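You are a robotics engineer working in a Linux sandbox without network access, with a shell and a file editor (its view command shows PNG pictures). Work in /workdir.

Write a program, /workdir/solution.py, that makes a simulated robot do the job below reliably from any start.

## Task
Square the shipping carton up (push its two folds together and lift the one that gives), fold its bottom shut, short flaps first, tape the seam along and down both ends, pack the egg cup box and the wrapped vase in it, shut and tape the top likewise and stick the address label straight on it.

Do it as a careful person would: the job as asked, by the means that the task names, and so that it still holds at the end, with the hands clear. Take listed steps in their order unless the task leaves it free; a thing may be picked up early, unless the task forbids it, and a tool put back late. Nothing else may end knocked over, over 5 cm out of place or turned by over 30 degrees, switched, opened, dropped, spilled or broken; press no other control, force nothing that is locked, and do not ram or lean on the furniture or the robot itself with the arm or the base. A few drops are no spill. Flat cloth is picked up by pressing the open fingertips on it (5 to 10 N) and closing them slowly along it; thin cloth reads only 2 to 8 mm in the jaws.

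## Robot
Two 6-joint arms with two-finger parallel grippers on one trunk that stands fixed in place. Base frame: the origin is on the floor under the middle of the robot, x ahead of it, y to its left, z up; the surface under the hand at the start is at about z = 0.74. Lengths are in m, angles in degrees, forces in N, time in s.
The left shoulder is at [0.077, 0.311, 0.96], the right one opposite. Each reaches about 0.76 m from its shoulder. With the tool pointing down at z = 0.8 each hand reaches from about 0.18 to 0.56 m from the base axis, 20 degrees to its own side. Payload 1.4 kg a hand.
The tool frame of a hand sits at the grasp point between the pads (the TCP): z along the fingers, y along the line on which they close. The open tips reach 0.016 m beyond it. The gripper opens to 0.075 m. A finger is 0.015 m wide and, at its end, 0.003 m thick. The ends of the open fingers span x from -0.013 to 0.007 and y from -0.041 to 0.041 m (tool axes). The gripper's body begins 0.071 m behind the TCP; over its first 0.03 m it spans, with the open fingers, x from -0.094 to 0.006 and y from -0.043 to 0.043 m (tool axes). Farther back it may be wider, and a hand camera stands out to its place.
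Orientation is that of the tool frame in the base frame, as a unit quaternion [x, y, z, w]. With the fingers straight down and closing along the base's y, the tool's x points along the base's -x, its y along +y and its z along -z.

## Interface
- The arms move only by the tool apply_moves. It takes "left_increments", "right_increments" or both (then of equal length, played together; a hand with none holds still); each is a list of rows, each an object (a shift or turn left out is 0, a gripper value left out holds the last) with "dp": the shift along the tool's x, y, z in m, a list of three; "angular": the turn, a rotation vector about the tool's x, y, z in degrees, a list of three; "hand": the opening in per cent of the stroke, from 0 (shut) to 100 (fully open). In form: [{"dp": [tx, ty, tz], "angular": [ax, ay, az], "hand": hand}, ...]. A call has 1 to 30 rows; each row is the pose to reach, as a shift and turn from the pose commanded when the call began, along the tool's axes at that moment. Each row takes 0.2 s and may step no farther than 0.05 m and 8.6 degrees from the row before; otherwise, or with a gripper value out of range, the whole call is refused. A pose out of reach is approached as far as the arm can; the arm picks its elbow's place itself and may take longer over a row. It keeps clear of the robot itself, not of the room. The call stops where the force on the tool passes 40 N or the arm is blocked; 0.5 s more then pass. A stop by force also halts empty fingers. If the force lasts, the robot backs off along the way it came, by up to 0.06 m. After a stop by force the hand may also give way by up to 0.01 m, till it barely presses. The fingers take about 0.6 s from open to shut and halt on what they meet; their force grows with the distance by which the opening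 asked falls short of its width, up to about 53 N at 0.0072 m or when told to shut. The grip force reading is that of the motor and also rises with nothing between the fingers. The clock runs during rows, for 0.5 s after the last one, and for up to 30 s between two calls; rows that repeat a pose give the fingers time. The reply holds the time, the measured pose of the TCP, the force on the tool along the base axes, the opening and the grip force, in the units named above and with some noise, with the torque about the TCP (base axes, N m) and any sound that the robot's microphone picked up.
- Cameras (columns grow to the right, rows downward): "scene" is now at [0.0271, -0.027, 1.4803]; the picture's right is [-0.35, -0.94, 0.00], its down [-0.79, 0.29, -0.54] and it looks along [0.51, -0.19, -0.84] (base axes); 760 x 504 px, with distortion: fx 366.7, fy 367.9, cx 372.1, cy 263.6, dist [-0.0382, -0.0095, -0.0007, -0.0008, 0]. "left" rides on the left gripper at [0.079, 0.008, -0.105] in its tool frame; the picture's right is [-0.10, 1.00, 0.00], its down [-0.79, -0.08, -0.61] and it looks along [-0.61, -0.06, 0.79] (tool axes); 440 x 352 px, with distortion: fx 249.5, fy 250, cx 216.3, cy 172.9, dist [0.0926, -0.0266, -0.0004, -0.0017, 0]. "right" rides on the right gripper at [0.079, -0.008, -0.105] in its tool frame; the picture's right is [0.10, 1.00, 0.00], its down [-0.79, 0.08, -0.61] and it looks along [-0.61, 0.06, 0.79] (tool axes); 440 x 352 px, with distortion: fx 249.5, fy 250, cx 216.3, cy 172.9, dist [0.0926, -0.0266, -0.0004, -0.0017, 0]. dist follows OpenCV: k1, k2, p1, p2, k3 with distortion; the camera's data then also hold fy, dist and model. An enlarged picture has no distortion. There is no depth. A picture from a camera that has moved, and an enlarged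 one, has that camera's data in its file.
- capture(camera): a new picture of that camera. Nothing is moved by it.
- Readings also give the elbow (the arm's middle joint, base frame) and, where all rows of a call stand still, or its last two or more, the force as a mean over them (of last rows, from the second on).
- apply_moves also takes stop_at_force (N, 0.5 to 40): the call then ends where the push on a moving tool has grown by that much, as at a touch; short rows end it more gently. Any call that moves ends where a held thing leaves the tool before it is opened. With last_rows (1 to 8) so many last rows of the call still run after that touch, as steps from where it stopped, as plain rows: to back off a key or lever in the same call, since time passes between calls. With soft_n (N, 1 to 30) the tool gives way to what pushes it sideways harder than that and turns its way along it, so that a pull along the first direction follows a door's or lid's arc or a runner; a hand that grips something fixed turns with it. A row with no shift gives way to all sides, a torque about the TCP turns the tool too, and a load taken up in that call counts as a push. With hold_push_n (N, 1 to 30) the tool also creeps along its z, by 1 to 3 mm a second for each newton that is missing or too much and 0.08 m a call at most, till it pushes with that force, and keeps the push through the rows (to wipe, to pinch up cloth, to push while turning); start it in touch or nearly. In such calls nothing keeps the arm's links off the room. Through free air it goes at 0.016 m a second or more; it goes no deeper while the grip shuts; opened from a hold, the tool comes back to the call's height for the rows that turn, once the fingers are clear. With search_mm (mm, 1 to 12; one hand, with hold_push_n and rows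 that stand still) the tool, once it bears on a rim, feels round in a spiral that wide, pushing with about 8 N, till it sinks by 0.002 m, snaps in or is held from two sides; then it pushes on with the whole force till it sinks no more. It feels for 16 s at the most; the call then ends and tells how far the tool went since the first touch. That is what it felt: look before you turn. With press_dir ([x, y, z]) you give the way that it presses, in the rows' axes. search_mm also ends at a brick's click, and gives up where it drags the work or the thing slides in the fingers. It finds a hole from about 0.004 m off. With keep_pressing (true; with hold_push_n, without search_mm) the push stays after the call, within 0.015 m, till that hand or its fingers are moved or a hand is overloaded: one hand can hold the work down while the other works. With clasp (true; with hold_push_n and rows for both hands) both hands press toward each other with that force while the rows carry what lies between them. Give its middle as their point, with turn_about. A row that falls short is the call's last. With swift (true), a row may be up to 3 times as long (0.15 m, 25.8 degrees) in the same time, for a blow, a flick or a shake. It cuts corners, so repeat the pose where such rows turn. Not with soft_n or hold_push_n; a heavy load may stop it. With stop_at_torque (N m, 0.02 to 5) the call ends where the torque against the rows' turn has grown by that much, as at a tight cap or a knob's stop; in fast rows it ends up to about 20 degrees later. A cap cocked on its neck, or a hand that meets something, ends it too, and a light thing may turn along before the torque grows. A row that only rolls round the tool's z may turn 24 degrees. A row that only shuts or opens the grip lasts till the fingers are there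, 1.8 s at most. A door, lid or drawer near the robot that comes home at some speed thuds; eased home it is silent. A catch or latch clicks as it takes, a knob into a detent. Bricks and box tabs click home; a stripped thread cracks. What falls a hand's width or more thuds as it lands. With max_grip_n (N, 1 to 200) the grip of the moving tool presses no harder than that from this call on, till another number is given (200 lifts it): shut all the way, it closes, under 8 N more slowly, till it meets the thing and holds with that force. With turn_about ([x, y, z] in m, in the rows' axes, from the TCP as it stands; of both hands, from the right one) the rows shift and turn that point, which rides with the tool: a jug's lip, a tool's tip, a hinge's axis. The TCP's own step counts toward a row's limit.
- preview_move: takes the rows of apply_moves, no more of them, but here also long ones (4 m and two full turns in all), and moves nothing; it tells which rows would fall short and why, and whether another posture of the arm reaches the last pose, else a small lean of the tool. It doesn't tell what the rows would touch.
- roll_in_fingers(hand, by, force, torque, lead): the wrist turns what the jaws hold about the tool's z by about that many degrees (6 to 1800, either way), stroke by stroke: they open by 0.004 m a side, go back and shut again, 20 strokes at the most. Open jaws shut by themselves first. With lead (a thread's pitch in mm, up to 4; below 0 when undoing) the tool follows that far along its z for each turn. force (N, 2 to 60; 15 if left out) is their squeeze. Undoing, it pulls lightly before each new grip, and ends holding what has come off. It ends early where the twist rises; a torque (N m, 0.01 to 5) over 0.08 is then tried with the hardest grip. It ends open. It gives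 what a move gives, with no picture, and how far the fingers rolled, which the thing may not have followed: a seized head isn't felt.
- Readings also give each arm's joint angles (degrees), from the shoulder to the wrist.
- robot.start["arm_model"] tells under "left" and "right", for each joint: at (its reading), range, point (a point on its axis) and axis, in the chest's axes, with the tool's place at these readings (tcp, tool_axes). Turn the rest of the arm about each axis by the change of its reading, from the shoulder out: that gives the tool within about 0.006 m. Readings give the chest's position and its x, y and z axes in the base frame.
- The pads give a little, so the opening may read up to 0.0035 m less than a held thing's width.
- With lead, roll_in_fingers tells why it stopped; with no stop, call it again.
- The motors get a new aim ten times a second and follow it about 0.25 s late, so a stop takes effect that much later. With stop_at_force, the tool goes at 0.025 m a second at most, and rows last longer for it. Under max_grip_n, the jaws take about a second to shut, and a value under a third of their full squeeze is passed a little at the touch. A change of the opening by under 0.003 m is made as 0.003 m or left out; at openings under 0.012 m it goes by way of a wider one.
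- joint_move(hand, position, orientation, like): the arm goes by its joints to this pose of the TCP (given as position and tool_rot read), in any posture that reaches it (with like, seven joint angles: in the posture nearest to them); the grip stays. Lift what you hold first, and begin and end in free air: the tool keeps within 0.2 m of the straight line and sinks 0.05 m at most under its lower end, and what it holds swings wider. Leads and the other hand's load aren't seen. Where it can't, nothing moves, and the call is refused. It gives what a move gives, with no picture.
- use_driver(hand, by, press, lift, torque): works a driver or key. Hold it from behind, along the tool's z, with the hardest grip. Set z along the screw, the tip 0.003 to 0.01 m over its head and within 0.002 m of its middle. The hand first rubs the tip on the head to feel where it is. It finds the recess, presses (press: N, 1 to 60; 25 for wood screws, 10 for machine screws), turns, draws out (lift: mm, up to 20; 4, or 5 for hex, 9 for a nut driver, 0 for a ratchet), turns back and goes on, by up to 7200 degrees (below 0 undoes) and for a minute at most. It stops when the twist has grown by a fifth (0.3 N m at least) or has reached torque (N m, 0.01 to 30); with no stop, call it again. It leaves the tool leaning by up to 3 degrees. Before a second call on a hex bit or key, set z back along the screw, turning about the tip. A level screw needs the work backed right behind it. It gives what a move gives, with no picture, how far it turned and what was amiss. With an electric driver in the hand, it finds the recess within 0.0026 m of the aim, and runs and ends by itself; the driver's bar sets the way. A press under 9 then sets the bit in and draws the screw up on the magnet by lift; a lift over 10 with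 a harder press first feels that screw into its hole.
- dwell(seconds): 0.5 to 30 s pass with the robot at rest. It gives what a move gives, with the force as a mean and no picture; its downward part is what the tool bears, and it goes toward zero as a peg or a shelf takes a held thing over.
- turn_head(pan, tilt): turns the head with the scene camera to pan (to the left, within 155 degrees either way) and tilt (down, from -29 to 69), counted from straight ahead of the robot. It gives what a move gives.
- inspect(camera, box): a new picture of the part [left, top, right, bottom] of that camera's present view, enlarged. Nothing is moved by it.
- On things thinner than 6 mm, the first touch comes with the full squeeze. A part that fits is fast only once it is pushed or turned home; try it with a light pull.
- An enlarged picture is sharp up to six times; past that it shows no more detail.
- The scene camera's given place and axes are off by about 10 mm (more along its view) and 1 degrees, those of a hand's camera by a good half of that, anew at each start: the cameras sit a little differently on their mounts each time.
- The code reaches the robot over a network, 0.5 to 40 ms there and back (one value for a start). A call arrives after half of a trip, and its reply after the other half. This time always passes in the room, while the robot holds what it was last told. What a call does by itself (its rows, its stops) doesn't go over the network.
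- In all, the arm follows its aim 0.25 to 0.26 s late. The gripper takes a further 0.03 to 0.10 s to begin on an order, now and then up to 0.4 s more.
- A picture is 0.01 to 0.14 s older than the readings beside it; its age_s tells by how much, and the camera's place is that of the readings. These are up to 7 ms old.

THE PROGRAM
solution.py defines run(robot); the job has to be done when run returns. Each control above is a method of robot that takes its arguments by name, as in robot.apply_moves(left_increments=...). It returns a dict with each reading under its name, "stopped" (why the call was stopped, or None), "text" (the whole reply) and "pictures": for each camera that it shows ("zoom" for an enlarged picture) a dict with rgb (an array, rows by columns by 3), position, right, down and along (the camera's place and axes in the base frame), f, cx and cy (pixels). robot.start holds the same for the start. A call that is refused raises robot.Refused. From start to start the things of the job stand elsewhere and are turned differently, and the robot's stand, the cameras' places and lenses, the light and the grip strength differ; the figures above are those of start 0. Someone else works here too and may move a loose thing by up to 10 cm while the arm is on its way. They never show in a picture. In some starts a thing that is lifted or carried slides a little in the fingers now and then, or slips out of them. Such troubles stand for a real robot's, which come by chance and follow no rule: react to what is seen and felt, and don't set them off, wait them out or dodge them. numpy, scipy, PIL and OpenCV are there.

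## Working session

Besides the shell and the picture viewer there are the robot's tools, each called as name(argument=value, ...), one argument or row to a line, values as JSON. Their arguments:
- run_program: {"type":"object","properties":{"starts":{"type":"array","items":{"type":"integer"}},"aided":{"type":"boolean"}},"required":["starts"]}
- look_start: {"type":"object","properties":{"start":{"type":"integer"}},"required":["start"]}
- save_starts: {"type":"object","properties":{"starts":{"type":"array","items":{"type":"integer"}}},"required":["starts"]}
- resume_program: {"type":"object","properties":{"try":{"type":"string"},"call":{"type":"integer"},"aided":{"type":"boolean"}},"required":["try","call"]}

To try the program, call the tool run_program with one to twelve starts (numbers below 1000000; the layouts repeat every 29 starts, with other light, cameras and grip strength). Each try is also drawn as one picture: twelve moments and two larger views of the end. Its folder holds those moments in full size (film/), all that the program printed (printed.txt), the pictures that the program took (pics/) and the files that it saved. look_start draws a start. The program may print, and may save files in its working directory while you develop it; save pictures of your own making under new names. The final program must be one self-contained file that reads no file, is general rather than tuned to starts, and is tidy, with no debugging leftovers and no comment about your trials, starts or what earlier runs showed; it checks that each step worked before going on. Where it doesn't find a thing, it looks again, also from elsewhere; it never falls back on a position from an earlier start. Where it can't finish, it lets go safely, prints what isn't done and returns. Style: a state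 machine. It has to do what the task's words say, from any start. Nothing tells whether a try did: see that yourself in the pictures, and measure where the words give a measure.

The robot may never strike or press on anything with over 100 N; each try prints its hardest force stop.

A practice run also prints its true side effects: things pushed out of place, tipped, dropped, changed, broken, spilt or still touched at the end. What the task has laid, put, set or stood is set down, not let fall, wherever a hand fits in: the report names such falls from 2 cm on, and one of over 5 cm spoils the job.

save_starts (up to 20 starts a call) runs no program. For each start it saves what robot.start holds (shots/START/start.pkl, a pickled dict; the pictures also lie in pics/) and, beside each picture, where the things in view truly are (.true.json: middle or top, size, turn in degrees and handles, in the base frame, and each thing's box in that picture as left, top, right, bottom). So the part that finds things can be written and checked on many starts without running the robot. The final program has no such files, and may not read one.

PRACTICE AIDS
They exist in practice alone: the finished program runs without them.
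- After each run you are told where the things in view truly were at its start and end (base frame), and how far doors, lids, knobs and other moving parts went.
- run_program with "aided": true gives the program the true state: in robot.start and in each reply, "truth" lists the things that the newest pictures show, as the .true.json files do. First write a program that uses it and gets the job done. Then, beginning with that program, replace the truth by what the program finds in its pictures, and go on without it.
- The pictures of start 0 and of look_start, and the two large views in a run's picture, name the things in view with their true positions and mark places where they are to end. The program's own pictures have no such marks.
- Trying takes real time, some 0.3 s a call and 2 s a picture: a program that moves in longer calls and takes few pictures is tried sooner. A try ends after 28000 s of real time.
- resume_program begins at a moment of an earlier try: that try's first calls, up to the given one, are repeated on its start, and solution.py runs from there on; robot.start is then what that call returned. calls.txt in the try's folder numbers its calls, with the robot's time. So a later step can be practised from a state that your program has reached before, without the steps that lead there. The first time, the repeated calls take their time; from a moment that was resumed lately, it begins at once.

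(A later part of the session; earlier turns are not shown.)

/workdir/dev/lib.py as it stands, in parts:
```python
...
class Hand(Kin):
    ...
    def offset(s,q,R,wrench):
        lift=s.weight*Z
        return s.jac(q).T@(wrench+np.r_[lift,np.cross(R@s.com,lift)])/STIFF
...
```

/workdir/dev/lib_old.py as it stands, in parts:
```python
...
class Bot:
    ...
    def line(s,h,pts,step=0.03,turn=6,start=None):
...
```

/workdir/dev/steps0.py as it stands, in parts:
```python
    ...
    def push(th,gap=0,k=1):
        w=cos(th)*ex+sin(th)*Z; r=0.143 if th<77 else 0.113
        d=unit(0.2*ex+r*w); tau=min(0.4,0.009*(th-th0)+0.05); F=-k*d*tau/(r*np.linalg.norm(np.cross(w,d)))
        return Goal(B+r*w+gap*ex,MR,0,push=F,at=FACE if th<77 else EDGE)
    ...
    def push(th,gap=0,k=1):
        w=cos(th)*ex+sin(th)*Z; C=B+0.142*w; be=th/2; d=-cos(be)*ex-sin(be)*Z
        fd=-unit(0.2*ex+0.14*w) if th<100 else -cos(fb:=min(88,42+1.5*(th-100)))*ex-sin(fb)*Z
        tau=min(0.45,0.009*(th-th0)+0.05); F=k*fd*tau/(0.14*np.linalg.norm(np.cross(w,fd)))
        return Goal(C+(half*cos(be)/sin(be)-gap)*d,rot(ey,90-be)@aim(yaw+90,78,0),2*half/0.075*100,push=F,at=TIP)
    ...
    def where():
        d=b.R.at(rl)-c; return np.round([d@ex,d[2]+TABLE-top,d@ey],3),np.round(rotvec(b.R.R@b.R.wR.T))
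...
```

```bash
mkdir -p /workdir/dev/src; cd /workdir/dev/src
cat > 10_geometry.py <<'E'
"""Square up, tape, pack and label a shipping carton with two arms.

The file holds, in this order: geometry, a model of the soft arms, the layer that moves them,
vision (shapes fitted to colour outlines), the handling skills and the state machine of the job.
Lengths are in metres, angles in degrees, forces in newtons, all in the robot's base frame.
"""
import collections
import enum
import itertools

import cv2
import numpy as np
from scipy.optimize import least_squares, minimize
from scipy.spatial.transform import Rotation

X, Y, Z = np.eye(3)
TABLE = 0.74


class Trouble(Exception):
    """A step did not go as planned."""


# ------------------------------------------------------------------------------------ geometry

def sin(angle):
    return np.sin(np.radians(angle))


def cos(angle):
    return np.cos(np.radians(angle))


def atan2(y, x):
    return np.degrees(np.arctan2(y, x))


def wrap(angle, period=360):
    return (angle + period / 2) % period - period / 2


def norm(vector):
    return float(np.linalg.norm(vector))


def unit(vector):
    return np.asarray(vector, float) / norm(vector)


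def heading(yaw):
    """The level unit vector at this yaw."""
    return np.array([cos(yaw), sin(yaw), 0.0])


def yaw_of(vector):
    return atan2(vector[1], vector[0])


def at_height(point, z):
    return np.array([point[0], point[1], z])


def rot(axis, angle):
    x, y, z = unit(axis)
    cross = np.array([[0, -z, y], [z, 0, -x], [-y, x, 0]])
    return np.eye(3) + sin(angle) * cross + (1 - cos(angle)) * cross @ cross


def rotvec(matrix):
    return Rotation.from_matrix(matrix).as_rotvec(degrees=True)


def turned(vector):
    return Rotation.from_rotvec(vector, degrees=True).as_matrix()


def angle_between(first, second):
    return norm(rotvec(first @ second.T))


def frame(z, x=None, y=None):
    """Axes with this z, and with x or y as near as can be to the one given."""
    z = unit(z)
    if x is None:
        x = np.cross(y, z)
    x = unit(x - z * (z @ x))
    return np.column_stack([x, np.cross(z, x), z])


FORWARD = frame(X, x=-Z)


def aim(yaw, pitch, roll=0):
    """Tool axes pointing along yaw and down by pitch; without roll the jaws are level."""
    return rot(Z, yaw) @ rot(Y, pitch) @ rot(X, roll) @ FORWARD


E
cat > 20_arm.py <<'E'
# ---------------------------------------------------------------------------------------- arms

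TCP = np.zeros(3)
TIP = np.array([0, 0, 0.016])
OPEN = 0.075


class Arm:
    """Kinematics and give of one arm, and what it was last told.

    Joints: base yaw, shoulder, elbow, wrist pitch, wrist yaw, roll.  They are springs with
    friction, so the pose sent leads the pose wanted by the deflection that the wanted push, the
    load and the friction need, plus a bias learnt from the readings.
    """

    UPPER, FORE, FORE_OFFSET, WRIST, TOOL, TOOL_OFFSET, SHOULDER = (
        0.264, 0.245, 0.06, 0.074, 0.1664, 0.044, 0.02)
    STIFFNESS = np.radians([80, 80, 80, 10, 10, 10.0])
    FRICTION = np.array([0.2, 1.0, 0.7, 0.8, 0.75, 0.75])

    def __init__(self, name):
        self.name = name
        self.side = 1 if name == "left" else -1
        self.base = np.array([0.06, 0.3 * self.side, 0.96])
        inward, outward = 69, 140
        self.low = np.array([-(inward if self.side > 0 else outward), -88, 21, -88, -88, -118.0])
        self.high = np.array([outward if self.side > 0 else inward, 118, 175, 88, 88, 118.0])
        self.weight, self.weight_at = 0.0, TCP
        self.position = self.axes = self.joints = self.width = None

    def read(self, reply):
        self.position = np.array(reply[f"{self.name}_position"])
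        self.axes = Rotation.from_quat(reply[f"{self.name}_tool_rot"]).as_matrix()
        self.width = reply[f"{self.name}_width"]
        j = reply[f"{self.name}_joint angles"]
        side = self.side
        self.joints = np.array([-side * j[0], j[1], j[3], j[4], side * (j[5] - 90), -side * j[6]])

    def restart(self):
        """Take the measured pose as the one that is wanted and that was sent."""
        self.sent = self.wanted = (self.position, self.axes)
        self.wrench, self.drag, self.bias = np.zeros((3, 6))
        self.joints_before, self.leaves_from, self.short_move = self.joints, None, False

    def relax(self):
        """Forget the bias that was learnt in touch with something."""
        self.bias = np.zeros(6)

    def at(self, point):
        """Where a point of the tool is."""
        return self.position + self.axes @ point

    def aimed(self, point=TCP):
        """Where a point of the tool is wanted."""
        return self.wanted[0] + self.wanted[1] @ point

    def lag(self, point=TCP):
        return self.aimed(point) - self.at(point)

    def chain(self, q):
        """The tool's pose, a point on each joint's axis, and these axes."""
        axes = rot(Z, q[0])
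        across, shoulder = axes[:, 1], self.base + self.SHOULDER * axes[:, 0]
        axes = axes @ rot(Y, q[1])
        elbow = shoulder + self.UPPER * axes[:, 2]
        axes = axes @ rot(Y, q[2] - 90)
        wrist = elbow + axes @ [self.FORE, 0, self.FORE_OFFSET]
        axes = axes @ rot(Y, q[3])
        hand, up = wrist + self.WRIST * axes[:, 0], axes[:, 2]
        axes = axes @ rot(Z, q[4]) @ rot(X, q[5])
        pose = hand + axes @ [self.TOOL, 0, -self.TOOL_OFFSET], axes @ FORWARD
        return (pose, np.array([self.base, shoulder, elbow, wrist, hand, hand]),
                np.array([Z, across, across, across, up, axes[:, 0]]))

    def pose_at(self, q):
        return self.chain(q)[0]

    def solve(self, position, axes):
        """The joint angles of a tool pose, or None beyond the arm's length."""
        hand = position - self.TOOL * axes[:, 2] - self.TOOL_OFFSET * axes[:, 0] - self.base
        base_yaw = yaw_of(hand)
        _, y, z = (rot(Z, -base_yaw) @ axes).T
        wrist_yaw = atan2(z[1], np.hypot(z[0], z[2]))
        pitch = wrap(atan2(-z[2], z[0]) - 60) + 60
        y = rot(Z, -wrist_yaw) @ rot(Y, -pitch) @ y
        out = norm(hand[:2]) - self.SHOULDER - self.WRIST * cos(pitch)
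        up = hand[2] + self.WRIST * sin(pitch)
        fore = np.hypot(self.FORE, self.FORE_OFFSET)
        bend = (out ** 2 + up ** 2 - self.UPPER ** 2 - fore ** 2) / (2 * self.UPPER * fore)
        if abs(bend) > 1:
            return None
        bend = np.degrees(np.arccos(bend))
        shoulder = atan2(out, up) - atan2(fore * sin(bend), self.UPPER + fore * cos(bend))
        elbow = bend + atan2(self.FORE_OFFSET, self.FORE)
        return np.array([base_yaw, shoulder, elbow, pitch + 90 - shoulder - elbow, wrist_yaw,
                         atan2(y[2], y[1])])

    def joints_for(self, position, axes):
        q = self.solve(position, axes)
        if q is None:
            raise Trouble(f"the {self.name} hand cannot reach {np.round(position, 2)}")
        return q

    def room(self, point, axes, at=TCP):
        """How far the nearest joint is from its limit with this tool point there."""
        q = self.solve(point - axes @ at, axes)
        return -90 if q is None else min((q - self.low).min(), (self.high - q).min(), q[2] - 26)

    def torques(self, q, wrench):
        (position, _), points, axes = self.chain(q)
        return np.cross(axes, position - points) @ wrench[:3] + axes @ wrench[3:]

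    def deflection(self, q, wrench):
        """How far the joints give under the load and under this push of the tool."""
        lift = self.weight * Z
        load = np.r_[lift, np.cross(self.pose_at(q)[1] @ self.weight_at, lift)]
        return self.torques(q, wrench + load) / self.STIFFNESS

    def learn(self, bearing=False, gain=0.8):
        """Split what the joints trail into friction and bias.

        While the tool is bearing on something, nothing is learnt along its push.
        """
        q = self.joints
        lag = self.joints_for(*self.sent) - q - self.deflection(q, self.wrench)
        step = q - self.joints_before
        if not self.short_move:
            step = np.where(np.abs(self.drag) > 0.99, self.drag, 0)
        moving = gain * (lag - self.FRICTION * np.sign(step) - self.bias)
        stuck = np.clip(self.bias, lag - self.FRICTION, lag + self.FRICTION) - self.bias
        change = np.where(np.abs(step) > 0.3, moving, stuck)
        if bearing and self.wrench.any():
            torques = self.torques(q, self.wrench)
            give = torques / self.STIFFNESS
            along = give * (torques @ change) / (torques @ give)
            change, lag = change - along, lag - along
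        self.bias = self.bias + change
        self.drag = np.clip((lag - self.bias) / self.FRICTION, -1, 1)
        self.joints_before, self.leaves_from, self.short_move = q, q, True

    def links(self):
        """The light-coloured links as (end, end, radius)."""
        _, (_, shoulder, elbow, wrist, hand, _), _ = self.chain(self.joints)
        return [(shoulder, elbow, 0.07), (elbow, wrist, 0.075), (wrist, hand, 0.05)]


class Goal:
    """Where a point of the tool goes, the tool's axes and opening there, and its push.

    Whatever is None stays as it is.
    """

    def __init__(self, point=None, axes=None, width=None, push=(0, 0, 0), at=TCP):
        self.point, self.axes, self.width, self.at = point, axes, width, np.asarray(at, float)
        self.push = None if push is None else np.asarray(push, float)


E
cat > 30_rig.py <<'E'
# -------------------------------------------------------------------------------------- motion

class Rig:
    """Moves both arms along legs; a leg is a dict that gives some arms a Goal each."""

    ROW_TIME, ROWS, ROW_SHIFT, ROW_TURN, ROW_FORCE = 0.2, 30, 0.046, 8, 4
    ASTRAY = 0.075

    def __init__(self, robot):
        self.robot = robot
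        self.left, self.right = self.arms = Arm("left"), Arm("right")
        self.sounds = ""
        for arm in self.arms:
            arm.read(robot.start)
            arm.restart()

    def call(self, name, **arguments):
        try:
            reply = getattr(self.robot, name)(**arguments)
        except self.robot.Refused as refusal:
            raise Trouble(f"{name} was refused: {refusal}") from refusal
        if "left_position" in reply:
            for arm in self.arms:
                arm.read(reply)
        self.sounds += "".join(line for line in reply.get("text", "").splitlines() if "heard" in line)
        return reply

    def heard(self, sound):
        """Whether this sound came since the last time of asking."""
        sounds, self.sounds = self.sounds, ""
        return sound in sounds

    def wait(self, seconds):
        self.call("dwell", seconds=seconds)

    def move(self, *legs, speed=0.15, turn=35, by_joints=False, **options):
        """Play the legs one after the other, in straight lines or by the joints."""
        arms = [arm for arm in self.arms if any(arm in leg for leg in legs)]
        rows = {arm: [] for arm in arms}
        plan = {arm: (arm.wanted, arm.wrench) for arm in arms}
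        for leg in legs:
            paths = {arm: Path(arm, *plan[arm], leg.get(arm, Goal(push=None)), by_joints)
                     for arm in arms}
            count = max(path.rows_needed(speed, turn) for path in paths.values())
            for arm, path in paths.items():
                rows[arm] += [path.row(i / count) for i in range(1, count + 1)]
                plan[arm] = path.end, path.wrenches[1]
        commands = {arm: self._lead(arm, rows[arm]) for arm in arms}
        for arm in arms:
            arm.wanted, arm.wrench = plan[arm]
        self._send(self._poses(commands), options)
        for arm in arms:
            if norm(arm.lag()) > self.ASTRAY:
                raise Trouble(f"the {arm.name} hand is held off its way")

    @staticmethod
    def _lead(arm, rows):
        """The joint angles to send so that the soft joints come to those wanted."""
        last = arm.joints_for(*arm.wanted) if arm.leaves_from is None else arm.leaves_from
        arm.leaves_from, commands = None, []
        for q, wrench, width in rows:
            arm.drag, last = np.clip(arm.drag + (q - last) / 0.4, -1, 1), q
            led = q + arm.deflection(q, wrench) + arm.FRICTION * arm.drag + arm.bias
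            commands.append((np.clip(led, arm.low + 1, arm.high - 1), width))
        return commands

    def _poses(self, commands):
        """Tool poses for the joint commands, with more rows where a step is too long."""
        last = {arm: arm.joints_for(*arm.sent) for arm in commands}
        poses = {arm: [] for arm in commands}
        for row in zip(*commands.values()):
            parts = 1
            for arm, (q, _) in zip(commands, row):
                start, end = arm.pose_at(last[arm]), arm.pose_at(q)
                parts = max(parts, int(np.ceil(max(norm(end[0] - start[0]) / self.ROW_SHIFT,
                                                   angle_between(start[1], end[1]) / self.ROW_TURN))))
            for arm, (q, width) in zip(commands, row):
                poses[arm] += [(arm.pose_at(between), width)
                               for between in np.linspace(last[arm], q, parts + 1)[1:]]
                last[arm] = q
        return poses

    def _send(self, poses, options):
        total = len(next(iter(poses.values())))
        for first in range(0, total, self.ROWS):
            increments = {}
            for arm, rows in poses.items():
                position, axes = arm.sent
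                increments[f"{arm.name}_increments"] = steps = []
                for pose, width in rows[first:first + self.ROWS]:
                    steps.append({"dp": (axes.T @ (pose[0] - position)).tolist(),
                                  "angular": rotvec(axes.T @ pose[1]).tolist()})
                    if width is not None:
                        steps[-1]["hand"] = float(np.clip(100 * width / OPEN, 0, 100))
                arm.joints_before, arm.short_move = arm.joints, total - first <= 6
            stopped = self.call("apply_moves", **increments, **options)["stopped"]
            for arm, rows in poses.items():
                arm.sent = rows[first:first + self.ROWS][-1][0]
                if stopped:
                    arm.restart()
            if stopped:
                raise Trouble(f"the move was stopped: {stopped}")

    def go(self, arm, *goal, speed=0.15, turn=35, **more):
        """Move one arm in a straight line."""
        self.move({arm: Goal(*goal, **more)}, speed=speed, turn=turn)

    def fly(self, *legs):
        """Move briskly through free air, by the joints."""
        self.move(*legs, speed=0.22, turn=40, by_joints=True)

    def jaws(self, arm, width, force=200):
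        self.move({arm: Goal(width=width, push=None)}, max_grip_n=force)

    def settle(self, *arms, within=0.003):
        """Take up what the arms are still off their goals."""
        for _ in range(3):
            off = [arm for arm in arms
                   if norm(arm.lag()) > within or angle_between(arm.wanted[1], arm.axes) > 1.5]
            if not off:
                return
            for arm in off:
                arm.learn()
            self.move({arm: Goal(push=None) for arm in off})

    def track(self, *legs, tries=1, within=0.005, bearing=False, **pace):
        """Play the legs one call each, learning from each call what the joints trail."""
        for leg in legs:
            for _ in range(tries):
                for arm in leg:
                    arm.learn(bearing)
                self.move(leg, **pace)
                if all(norm(arm.lag(goal.at)) < within for arm, goal in leg.items()):
                    break

    def relax(self):
        for arm in self.arms:
            arm.relax()


class Path:
    """One arm's part of a leg."""

    def __init__(self, arm, start, wrench, goal, by_joints):
        self.arm, self.start, self.goal, self.by_joints = arm, start, goal, by_joints
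        axes = start[1] if goal.axes is None else goal.axes
        begin = start[0] + start[1] @ goal.at
        self.points = begin, begin if goal.point is None else np.asarray(goal.point, float)
        self.end = self.points[1] - axes @ goal.at, axes
        self.joints = arm.joints_for(*start), arm.joints_for(*self.end)
        self.turn = rotvec(axes @ start[1].T)
        self.wrenches = wrench, (wrench if goal.push is None
                                 else np.r_[goal.push, np.cross(axes @ goal.at, goal.push)])

    def rows_needed(self, speed, turn):
        shift = max(norm(self.end[0] - self.start[0]), norm(self.points[1] - self.points[0]))
        angle = max(norm(self.turn), self.by_joints * np.abs(self.joints[1] - self.joints[0]).max())
        force = np.abs(self.wrenches[1] - self.wrenches[0])[:3].max()
        rows = max(shift / speed / Rig.ROW_TIME, angle / turn / Rig.ROW_TIME, force / Rig.ROW_FORCE)
        return max(1, int(np.ceil(rows - 1e-6)))

    def row(self, part):
        """Joint angles, wrench and opening this far along."""
        def between(ends):
            return ends[0] + (ends[1] - ends[0]) * part

        if self.by_joints:
            q = between(self.joints)
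        else:
            axes = turned(self.turn * part) @ self.start[1]
            q = self.arm.joints_for(between(self.points) - axes @ self.goal.at, axes)
        return q, between(self.wrenches), self.goal.width


E
cd /workdir; cat > dev/build.sh <<'E'
#!/bin/bash
cd /workdir; cat dev/src/[0-9]*.py > dev/prog.py
E
chmod +x dev/build.sh; dev/build.sh; cd dev; python3 - <<'E'
import prog as P, lib, numpy as np
rng=np.random.default_rng(0)
for n in('left','right'):
    a=P.Arm(n); h=lib.Hand(n); a.weight=h.weight=3; a.weight_at=h.com=np.array([.05,.01,0])
    for i in range(200):
        q=rng.uniform([-60,-20,30,-70,-70,-100],[60,60,120,70,70,100]); p,R=h.fk(q); p2,R2=a.pose_at(q)
        w=rng.normal(size=6)
        assert np.allclose(p,p2) and np.allclose(R,R2); assert np.allclose(h.ik(p,R),a.solve(p,R)),(q,h.ik(p,R),a.solve(p,R)); assert np.allclose(h.offset(q,R,w),a.deflection(q,w))
assert np.allclose(lib.aim(10,20,30),P.aim(10,20,30)); assert np.allclose(lib.frame([1,2,3],y=np.array([0,1,0.])),P.frame([1,2,3],y=np.array([0,1,0.])))
print('ok')
E
grep -h -m3 "heard" /workdir/runs/074_start0/printed.txt; grep -h STOP /workdir/runs/*/printed.txt | cut -c1-150 | sed 's/[0-9.]\+/N/g' | sort | uniq -c; python3 -c "import scipy;print(scipy.__version__)"
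```

```text
ok
  ~ heard: snap, rip
  ~ heard: rip, snap, rip
  ~ heard: snap
      1 -N:N; N:N; N:N; N:N; STOP stopped in row N (right hand): the arm was blocked (hand on something outside); the commanded pose is now the meas
     10 STOP stopped in row N (left hand): the arm was blocked (hand on something outside); the commanded pose is now the measured one
      1 STOP stopped in row N (left hand): the arm was blocked; the commanded pose is now the measured one
      1 STOP stopped in row N (left hand): the force on the tool passed its limit at N N (the readings are from after the stop); the commanded pose is now th
      1 STOP stopped in row N (left hand): the held thing left the tool; the commanded pose is now the measured one
     13 STOP stopped in row N (right hand): the arm was blocked (hand on something outside); the commanded pose is now the measured one
      5 STOP stopped in row N (right hand): the arm was blocked; the commanded pose is now the measured one
      2 STOP stopped in row N (right hand): the force on the tool passed its limit at N N (the readings are from after the stop); the commanded pose is now t
      5 STOP stopped in row N (right hand): the held thing left the tool; the commanded pose is now the measured one
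1.16.1
```

```bash
cd /workdir/dev; cat > harness.py <<'E'
import pickle, json, numpy as np, cv2
np.set_printoptions(precision=3,suppress=True,linewidth=170)
class Proxy:
    "counts calls, keeps the newest truth"
    def __init__(s,robot): s.r=robot; s.n=0; s.truth={}; s.start=robot.start; s.Refused=robot.Refused; s.take(robot.start)
    def take(s,r):
        for t in r.get('truth') or []: s.truth[t['name']]=t
        for line in r.get('text','').splitlines():
            if 'heard' in line and line.replace('rip','').strip(' ,')[-1]!=':': print('  ~',s.n,line[:120])
        s.last=r; return r
    def __getattr__(s,name):
        def f(**k):
            s.n+=1
            return s.take(getattr(s.r,name)(**k))
        return f
E
cat > exp.py <<'E'
from prog import *
from harness import *
def run(robot):
    robot=Proxy(robot); rig=Rig(robot); L,R=rig.arms; data=[]
    print(L.joints,R.joints,L.position,R.position)
    rig.call('turn_head',pan=0,tilt=57)
    def shot(box):
        p=rig.call('inspect',camera='scene',box=box)['pictures']['zoom']; data.append((p,[(a.position,a.axes,a.joints) for a in rig.arms],dict(robot.truth))); return p
    rig.fly({a:Goal([0.21,0.56*a.side,1.0],aim(60*a.side,55),0) for a in rig.arms})
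    p=shot([0,0,760,504]); c=robot.start['pictures']['scene']; print({k:v for k,v in p.items() if k!='rgb'},c['f'],c['cx'],c['cy'])
    def zoom(P,size):
        d=np.array(P)-p['position']; z=d@p['along']; u,v=c['cx']+c['f']*(d@p['right'])/z,c['cy']+c['f']*(d@p['down'])/z; w=size*c['f']/z; h=w*504/760
        return shot([int(u-w/2),int(v-h/2),int(u+w/2),int(v+h/2)])
    for P,s in(([.42,.05,.75],.7),([.5,-.35,.76],.65)): zoom(P,s)
    rig.fly({a:Goal([0.33,0.36*a.side,1.0],aim(-10*a.side,55)) for a in rig.arms})
    for spots in([(0.45,0.13,0.97),(0.45,-0.13,0.97)],[(0.38,0.14,0.84),(0.36,-0.07,0.85)],[(0.58,0.14,0.84),(0.52,-0.07,0.85)],[(0.42,0.48,0.84),(0.52,-0.30,0.95)]):
        rig.fly({a:Goal(s,aim(yaw_of(s-a.base),35,90*a.side),at=TIP) for a,s in zip(rig.arms,spots)}); rig.settle(L,R)
        for a in rig.arms: zoom(a.at(TIP),0.2)
    pickle.dump(data,open('data.pkl','wb'))
E
```

```text
(no output)
```

run_program(
  starts=[8],
  aided=true,
)

```text
start 8: the program ran to its end; ended at 26 s after 29 calls; force stops 0; side effects: none; picture: runs/087_start8/film.png
truly, at the start (base frame, m): shipping carton middle [0.502, 0.053, 0.742], turned -82.0 degrees; egg cup box middle [0.553, 0.253, 0.763], turned 0.0 degrees; shipping carton inside top [0.455, 0.047, 0.813], turned -82.0 degrees; wrapped vase middle [0.701, 0.062, 0.762], turned 71.0 degrees; address label middle [0.514, -0.329, 0.815], turned -97.0 degrees; shipping carton left bottom flap middle [0.414, 0.072, 0.748], turned to 0.0 degrees (shut 90.0, open 0.0); shipping carton front bottom flap middle [0.414, 0.042, 0.742], turned to 0.0 degrees (shut 90.0, open 0.0); shipping carton left wall middle [0.498, 0.083, 0.748], turned to 2.0 degrees (shut 90.0, open 0.0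); shipping carton back bottom flap middle [0.432, -0.097, 0.751], turned to 0.0 degrees (shut 90.0, open 0.0); shipping carton right bottom flap middle [0.44, -0.126, 0.744], turned to -0.0 degrees (shut 90.0, open 0.0); shipping carton left top flap middle [0.582, 0.094, 0.748], turned to 0.0 degrees (shut 90.0, open 0.0); shipping carton front top flap middle [0.59, 0.065, 0.742], turned to 0.0 degrees (shut 90.0, open 0.0); shipping carton back wall middle [0.52, -0.086, 0.751], turned to 178.0 degrees (shut 90.0, open 0.0); shipping carton back top flap middle [0.608, -0.074, 0.751], turned to 0.0 degrees (shut 90.0, open 0.0); label feeder middle [0.54, -0.333, 0.777], turned -97.0 degrees
truly, at the end (base frame, m): shipping carton middle [0.502, 0.053, 0.742], turned -82.0 degrees; egg cup box middle [0.553, 0.253, 0.763], turned 0.0 degrees; shipping carton inside top [0.455, 0.047, 0.813], turned -82.0 degrees; wrapped vase middle [0.701, 0.062, 0.762], turned 71.0 degrees; address label middle [0.514, -0.329, 0.815], turned -97.0 degrees; label feeder middle [0.54, -0.333, 0.777], turned -97.0 degrees; shipping carton right wall middle [0.524, -0.116, 0.744], turned to 2.0 degrees (shut 90.0, open 0.0); shipping carton right bottom flap middle [0.44, -0.126, 0.744], turned to -0.0 degrees (shut 90.0, open 0.0); shipping carton back wall middle [0.52, -0.086, 0.751], turned to 178.0 degrees (shut 90.0, open 0.0); shipping carton back bottom flap middle [0.432, -0.097, 0.751], turned to 0.0 degrees (shut 90.0, open 0.0); shipping carton right top flap middle [0.608, -0.104, 0.744], turned to -0.0 degrees (shut 90.0, open 0.0); red tape gun middle [0.741, -0.318, 0.769], turned 68.0 degrees; shipping carton back top flap middle [0.608, -0.074, 0.751], turned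 to 0.0 degrees (shut 90.0, open 0.0); shipping carton front bottom flap middle [0.414, 0.042, 0.742], turned to 0.0 degrees (shut 90.0, open 0.0); shipping carton left wall middle [0.498, 0.083, 0.748], turned to 2.0 degrees (shut 90.0, open 0.0); shipping carton left bottom flap middle [0.414, 0.072, 0.748], turned to 0.0 degrees (shut 90.0, open 0.0)
truly, parts that move: shipping carton left bottom flap turns from 90 (shut) to 0 (open) degrees: 0 at the start, 0 to 0 on the way, 0 at the end; shipping carton front bottom flap turns from 90 (shut) to 0 (open) degrees: 0 at the start, 0 to 0 on the way, 0 at the end; shipping carton left wall turns from 90 (shut) to 0 (open) degrees: 2 at the start, 2 to 2 on the way, 2 at the end; shipping carton back bottom flap turns from 90 (shut) to 0 (open) degrees: 0 at the start, 0 to 0 on the way, 0 at the end; shipping carton right bottom flap turns from 90 (shut) to 0 (open) degrees: -0 at the start, -0 to -0 on the way, -0 at the end; shipping carton left top flap turns from 90 (shut) to 0 (open) degrees: 0 at the start, 0 to 0 on the way, 0 at the end; shipping carton front top flap turns from 90 (shut) to 0 (open) degrees: 0 at the start, 0 to 0 on the way, 0 at the end; shipping carton back wall turns from 90 (shut) to 0 (open) degrees: 178 at the start, 178 to 178 on the way, 178 at the end
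[-20.8  19.8  87.1  72.9   0.2 -20.2] [42.7 13.3 89.9 76.8 -0.1 41.8] [0.355 0.173 0.954] [ 0.261 -0.075  0.979]
{'position': array([ 0.032, -0.   ,  1.48 ]), 'right': array([-0.001, -1.   ,  0.   ]), 'down': array([-0.839,  0.001, -0.544]), 'along': array([ 0.544, -0.   , -0.839]), 'f': 365.9, 'cx': 368.8, 'cy': 264.1, 'age_s': 0.028} 399.6 372.1 263.6
```

```bash
cd /workdir; cat > tmp/v.py <<'E'
import pickle,cv2,numpy as np,sys
D=pickle.load(open('runs/087_start8/data.pkl','rb'))
ims=[]
for i,(p,arms,T) in enumerate(D[3:]):
    im=p['rgb'].copy(); P,R,_=arms[i%2]
    def pr(v):
        d=P+R@np.array(v)-p['position']; z=d@p['along']; return (int(p['cx']+p['f']*(d@p['right'])/z),int(p['cy']+p['f']*(d@p['down'])/z))
    o=pr([0,0,.016])
    for v,c in(([.02,0,.016],(255,0,0)),([0,.02,.016],(0,255,0)),([0,0,-.004],(0,0,255))): cv2.line(im,o,pr(v),c,2)
    ims.append(cv2.resize(im,(456,303),interpolation=cv2.INTER_AREA))
cv2.imwrite('tmp/c.png',np.vstack([np.hstack(ims[0::2]),np.hstack(ims[1::2])])[:,:,::-1])
cv2.imwrite('tmp/d.png',np.hstack([cv2.resize(D[i][0]['rgb'],(608,404),interpolation=cv2.INTER_AREA) for i in range(3)])[:,:,::-1])
E
python3 tmp/v.py
```

```text
(no output)
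```

View /workdir/tmp/c.png

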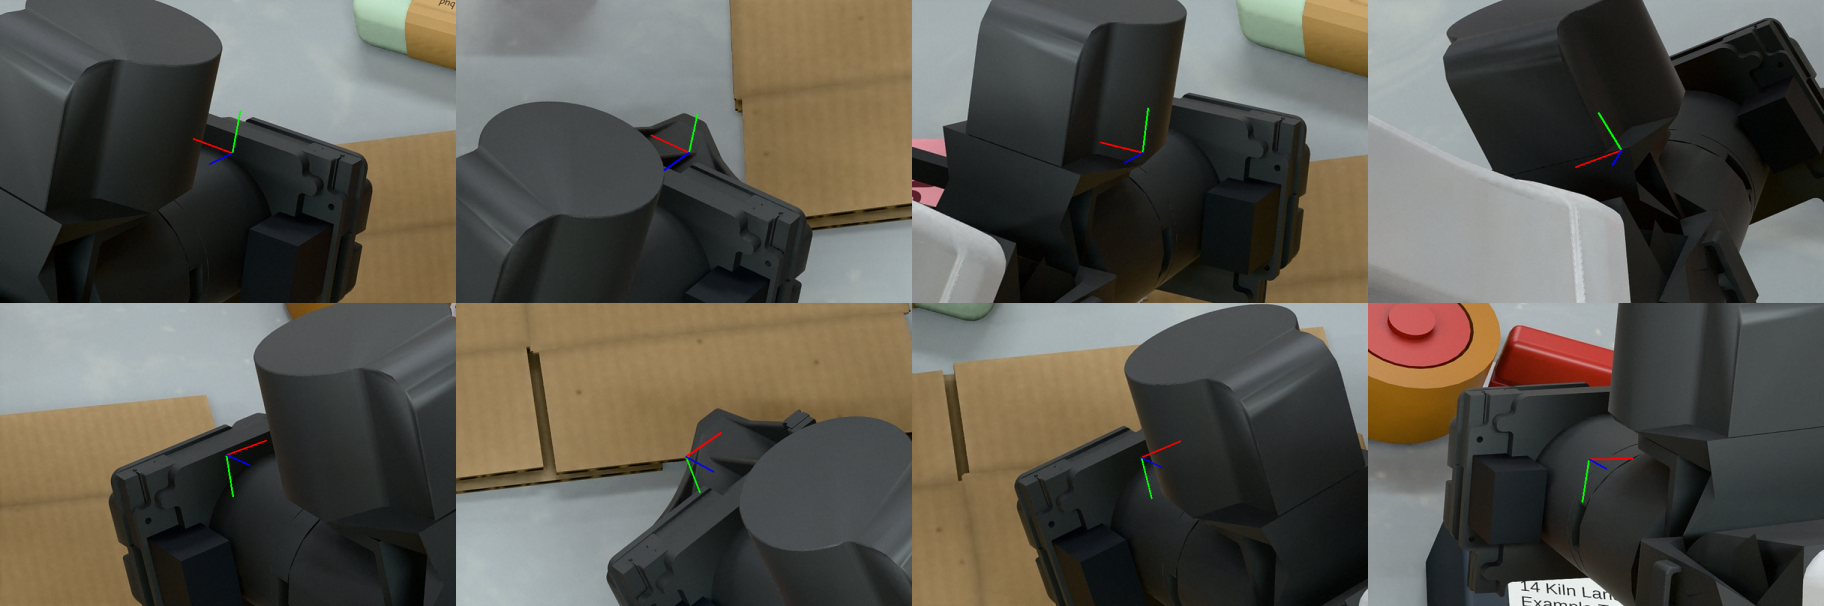

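View /workdir/tmp/d.png

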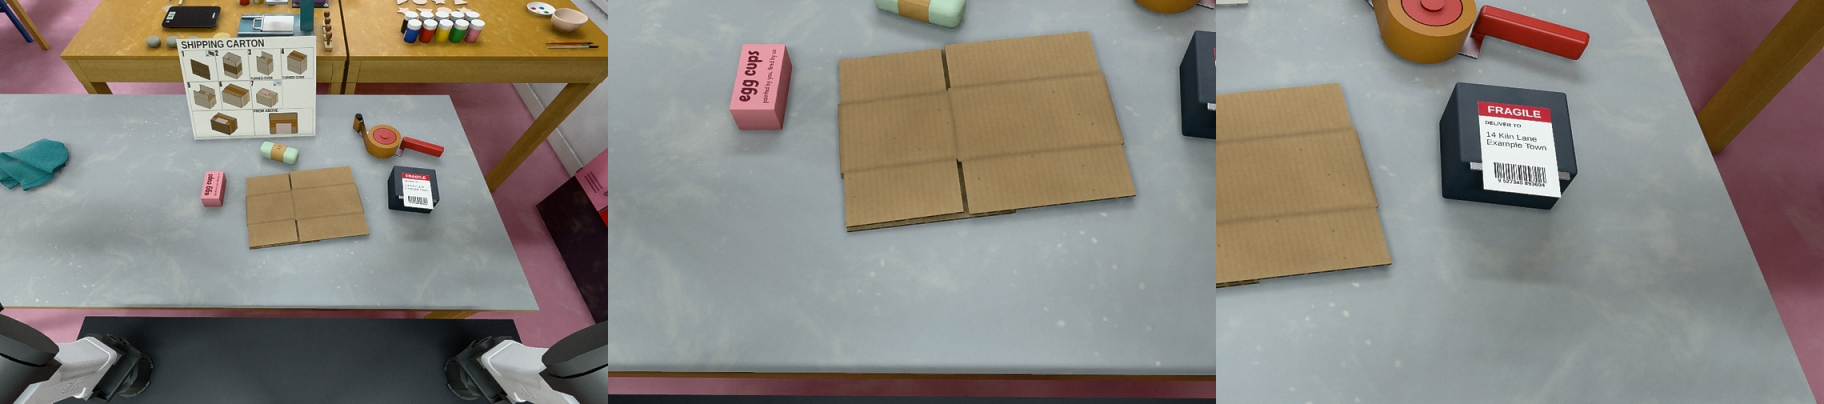

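```bash
cd /workdir/dev; sed -i 's/aim(yaw_of(s-a.base),35,90\*a.side)/aim(yaw_of(s-a.base)-45*a.side,20,90*a.side)/' exp.py; sed -i 's/087_start8/088_start26/' ../tmp/v.py
```

```text
(no output)
```

run_program(
  starts=[26],
  aided=true,
)

```text
start 26: the program ran to its end; ended at 30 s after 31 calls; force stops 0; side effects: none; picture: runs/088_start26/film.png
truly, at the start (base frame, m): shipping carton middle [0.5, 0.148, 0.742], turned -67.0 degrees; egg cup box middle [0.506, 0.341, 0.763], turned 75.0 degrees; shipping carton inside top [0.457, 0.13, 0.813], turned -67.0 degrees; wrapped vase middle [0.688, 0.342, 0.762], turned -55.0 degrees; address label middle [0.489, -0.226, 0.815], turned -92.0 degrees; shipping carton left bottom flap middle [0.41, 0.143, 0.748], turned to 0.0 degrees (shut 90.0, open 0.0); shipping carton left wall middle [0.489, 0.176, 0.748], turned to 2.0 degrees (shut 90.0, open 0.0); shipping carton front bottom flap middle [0.419, 0.113, 0.742], turned to 0.0 degrees (shut 90.0, open 0.0); shipping carton back bottom flap middle [0.473, -0.016, 0.751], turned to 0.0 degrees (shut 90.0, open 0.0); shipping carton left top flap middle [0.567, 0.209, 0.748], turned to 0.0 degrees (shut 90.0, open 0.0); shipping carton right bottom flap middle [0.488, -0.042, 0.744], turned to -0.0 degrees (shut 90.0, open 0.0); shipping carton front top flap middle [0.582, 0.182, 0.742], turned to 0.0 degrees (shut 90.0, open 0.0); label feeder middle [0.515, -0.227, 0.777], turned -92.0 degrees; shipping carton back wall middle [0.555, 0.019, 0.751], turned to 178.0 degrees (shut 90.0, open 0.0); shipping carton back top flap middle [0.637, 0.054, 0.751], turned to 0.0 degrees (shut 90.0, open 0.0)
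truly, at the end (base frame, m): shipping carton middle [0.5, 0.148, 0.742], turned -67.0 degrees; egg cup box middle [0.506, 0.341, 0.763], turned 75.0 degrees; shipping carton inside top [0.457, 0.13, 0.813], turned -67.0 degrees; wrapped vase middle [0.688, 0.342, 0.762], turned -55.0 degrees; address label middle [0.489, -0.226, 0.815], turned -92.0 degrees; label feeder middle [0.515, -0.227, 0.777], turned -92.0 degrees; red tape gun middle [0.787, -0.256, 0.769], turned 75.0 degrees; shipping carton left wall middle [0.489, 0.176, 0.748], turned to 2.0 degrees (shut 90.0, open 0.0); shipping carton left top flap middle [0.567, 0.209, 0.748], turned to 0.0 degrees (shut 90.0, open 0.0); shipping carton back bottom flap middle [0.473, -0.016, 0.751], turned to 0.0 degrees (shut 90.0, open 0.0); shipping carton left bottom flap middle [0.41, 0.143, 0.748], turned to 0.0 degrees (shut 90.0, open 0.0); shipping carton right wall middle [0.567, -0.009, 0.744], turned to 2.0 degrees (shut 90.0, open 0.0); shipping carton front top flap middle [0.582, 0.182, 0.742], turned to 0.0 degrees (shut 90.0, open 0.0); shipping carton back wall middle [0.555, 0.019, 0.751], turned to 178.0 degrees (shut 90.0, open 0.0); shipping carton front bottom flap middle [0.419, 0.113, 0.742], turned to 0.0 degrees (shut 90.0, open 0.0); shipping carton right top flap middle [0.645, 0.024, 0.744], turned to -0.0 degrees (shut 90.0, open 0.0)
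truly, parts that move: shipping carton left bottom flap turns from 90 (shut) to 0 (open) degrees: 0 at the start, 0 to 0 on the way, 0 at the end; shipping carton left wall turns from 90 (shut) to 0 (open) degrees: 2 at the start, 2 to 2 on the way, 2 at the end; shipping carton front bottom flap turns from 90 (shut) to 0 (open) degrees: 0 at the start, 0 to 0 on the way, 0 at the end; shipping carton back bottom flap turns from 90 (shut) to 0 (open) degrees: 0 at the start, 0 to 0 on the way, 0 at the end; shipping carton left top flap turns from 90 (shut) to 0 (open) degrees: 0 at the start, 0 to 0 on the way, 0 at the end; shipping carton right bottom flap turns from 90 (shut) to 0 (open) degrees: -0 at the start, -0 to -0 on the way, -0 at the end; shipping carton front top flap turns from 90 (shut) to 0 (open) degrees: 0 at the start, 0 to 0 on the way, 0 at the end; shipping carton back wall turns from 90 (shut) to 0 (open) degrees: 178 at the start, 178 to 178 on the way, 178 at the end
[-9.6 16.4 91.8 71.9  0.  -9.3] [44.8 17.9 89.6 72.4 -0.6 44.1] [0.357 0.243 0.954] [ 0.268 -0.053  0.954]
{'position': array([0.032, 0.   , 1.48 ]), 'right': array([ 0.001, -1.   ,  0.   ]), 'down': array([-0.839, -0.001, -0.544]), 'along': array([ 0.544,  0.   , -0.839]), 'f': 300.2, 'cx': 365.0, 'cy': 265.5, 'age_s': 0.106} 351.0 372.1 263.6
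```

```bash
cd /workdir; python3 tmp/v.py
```

```text
(no output)
```

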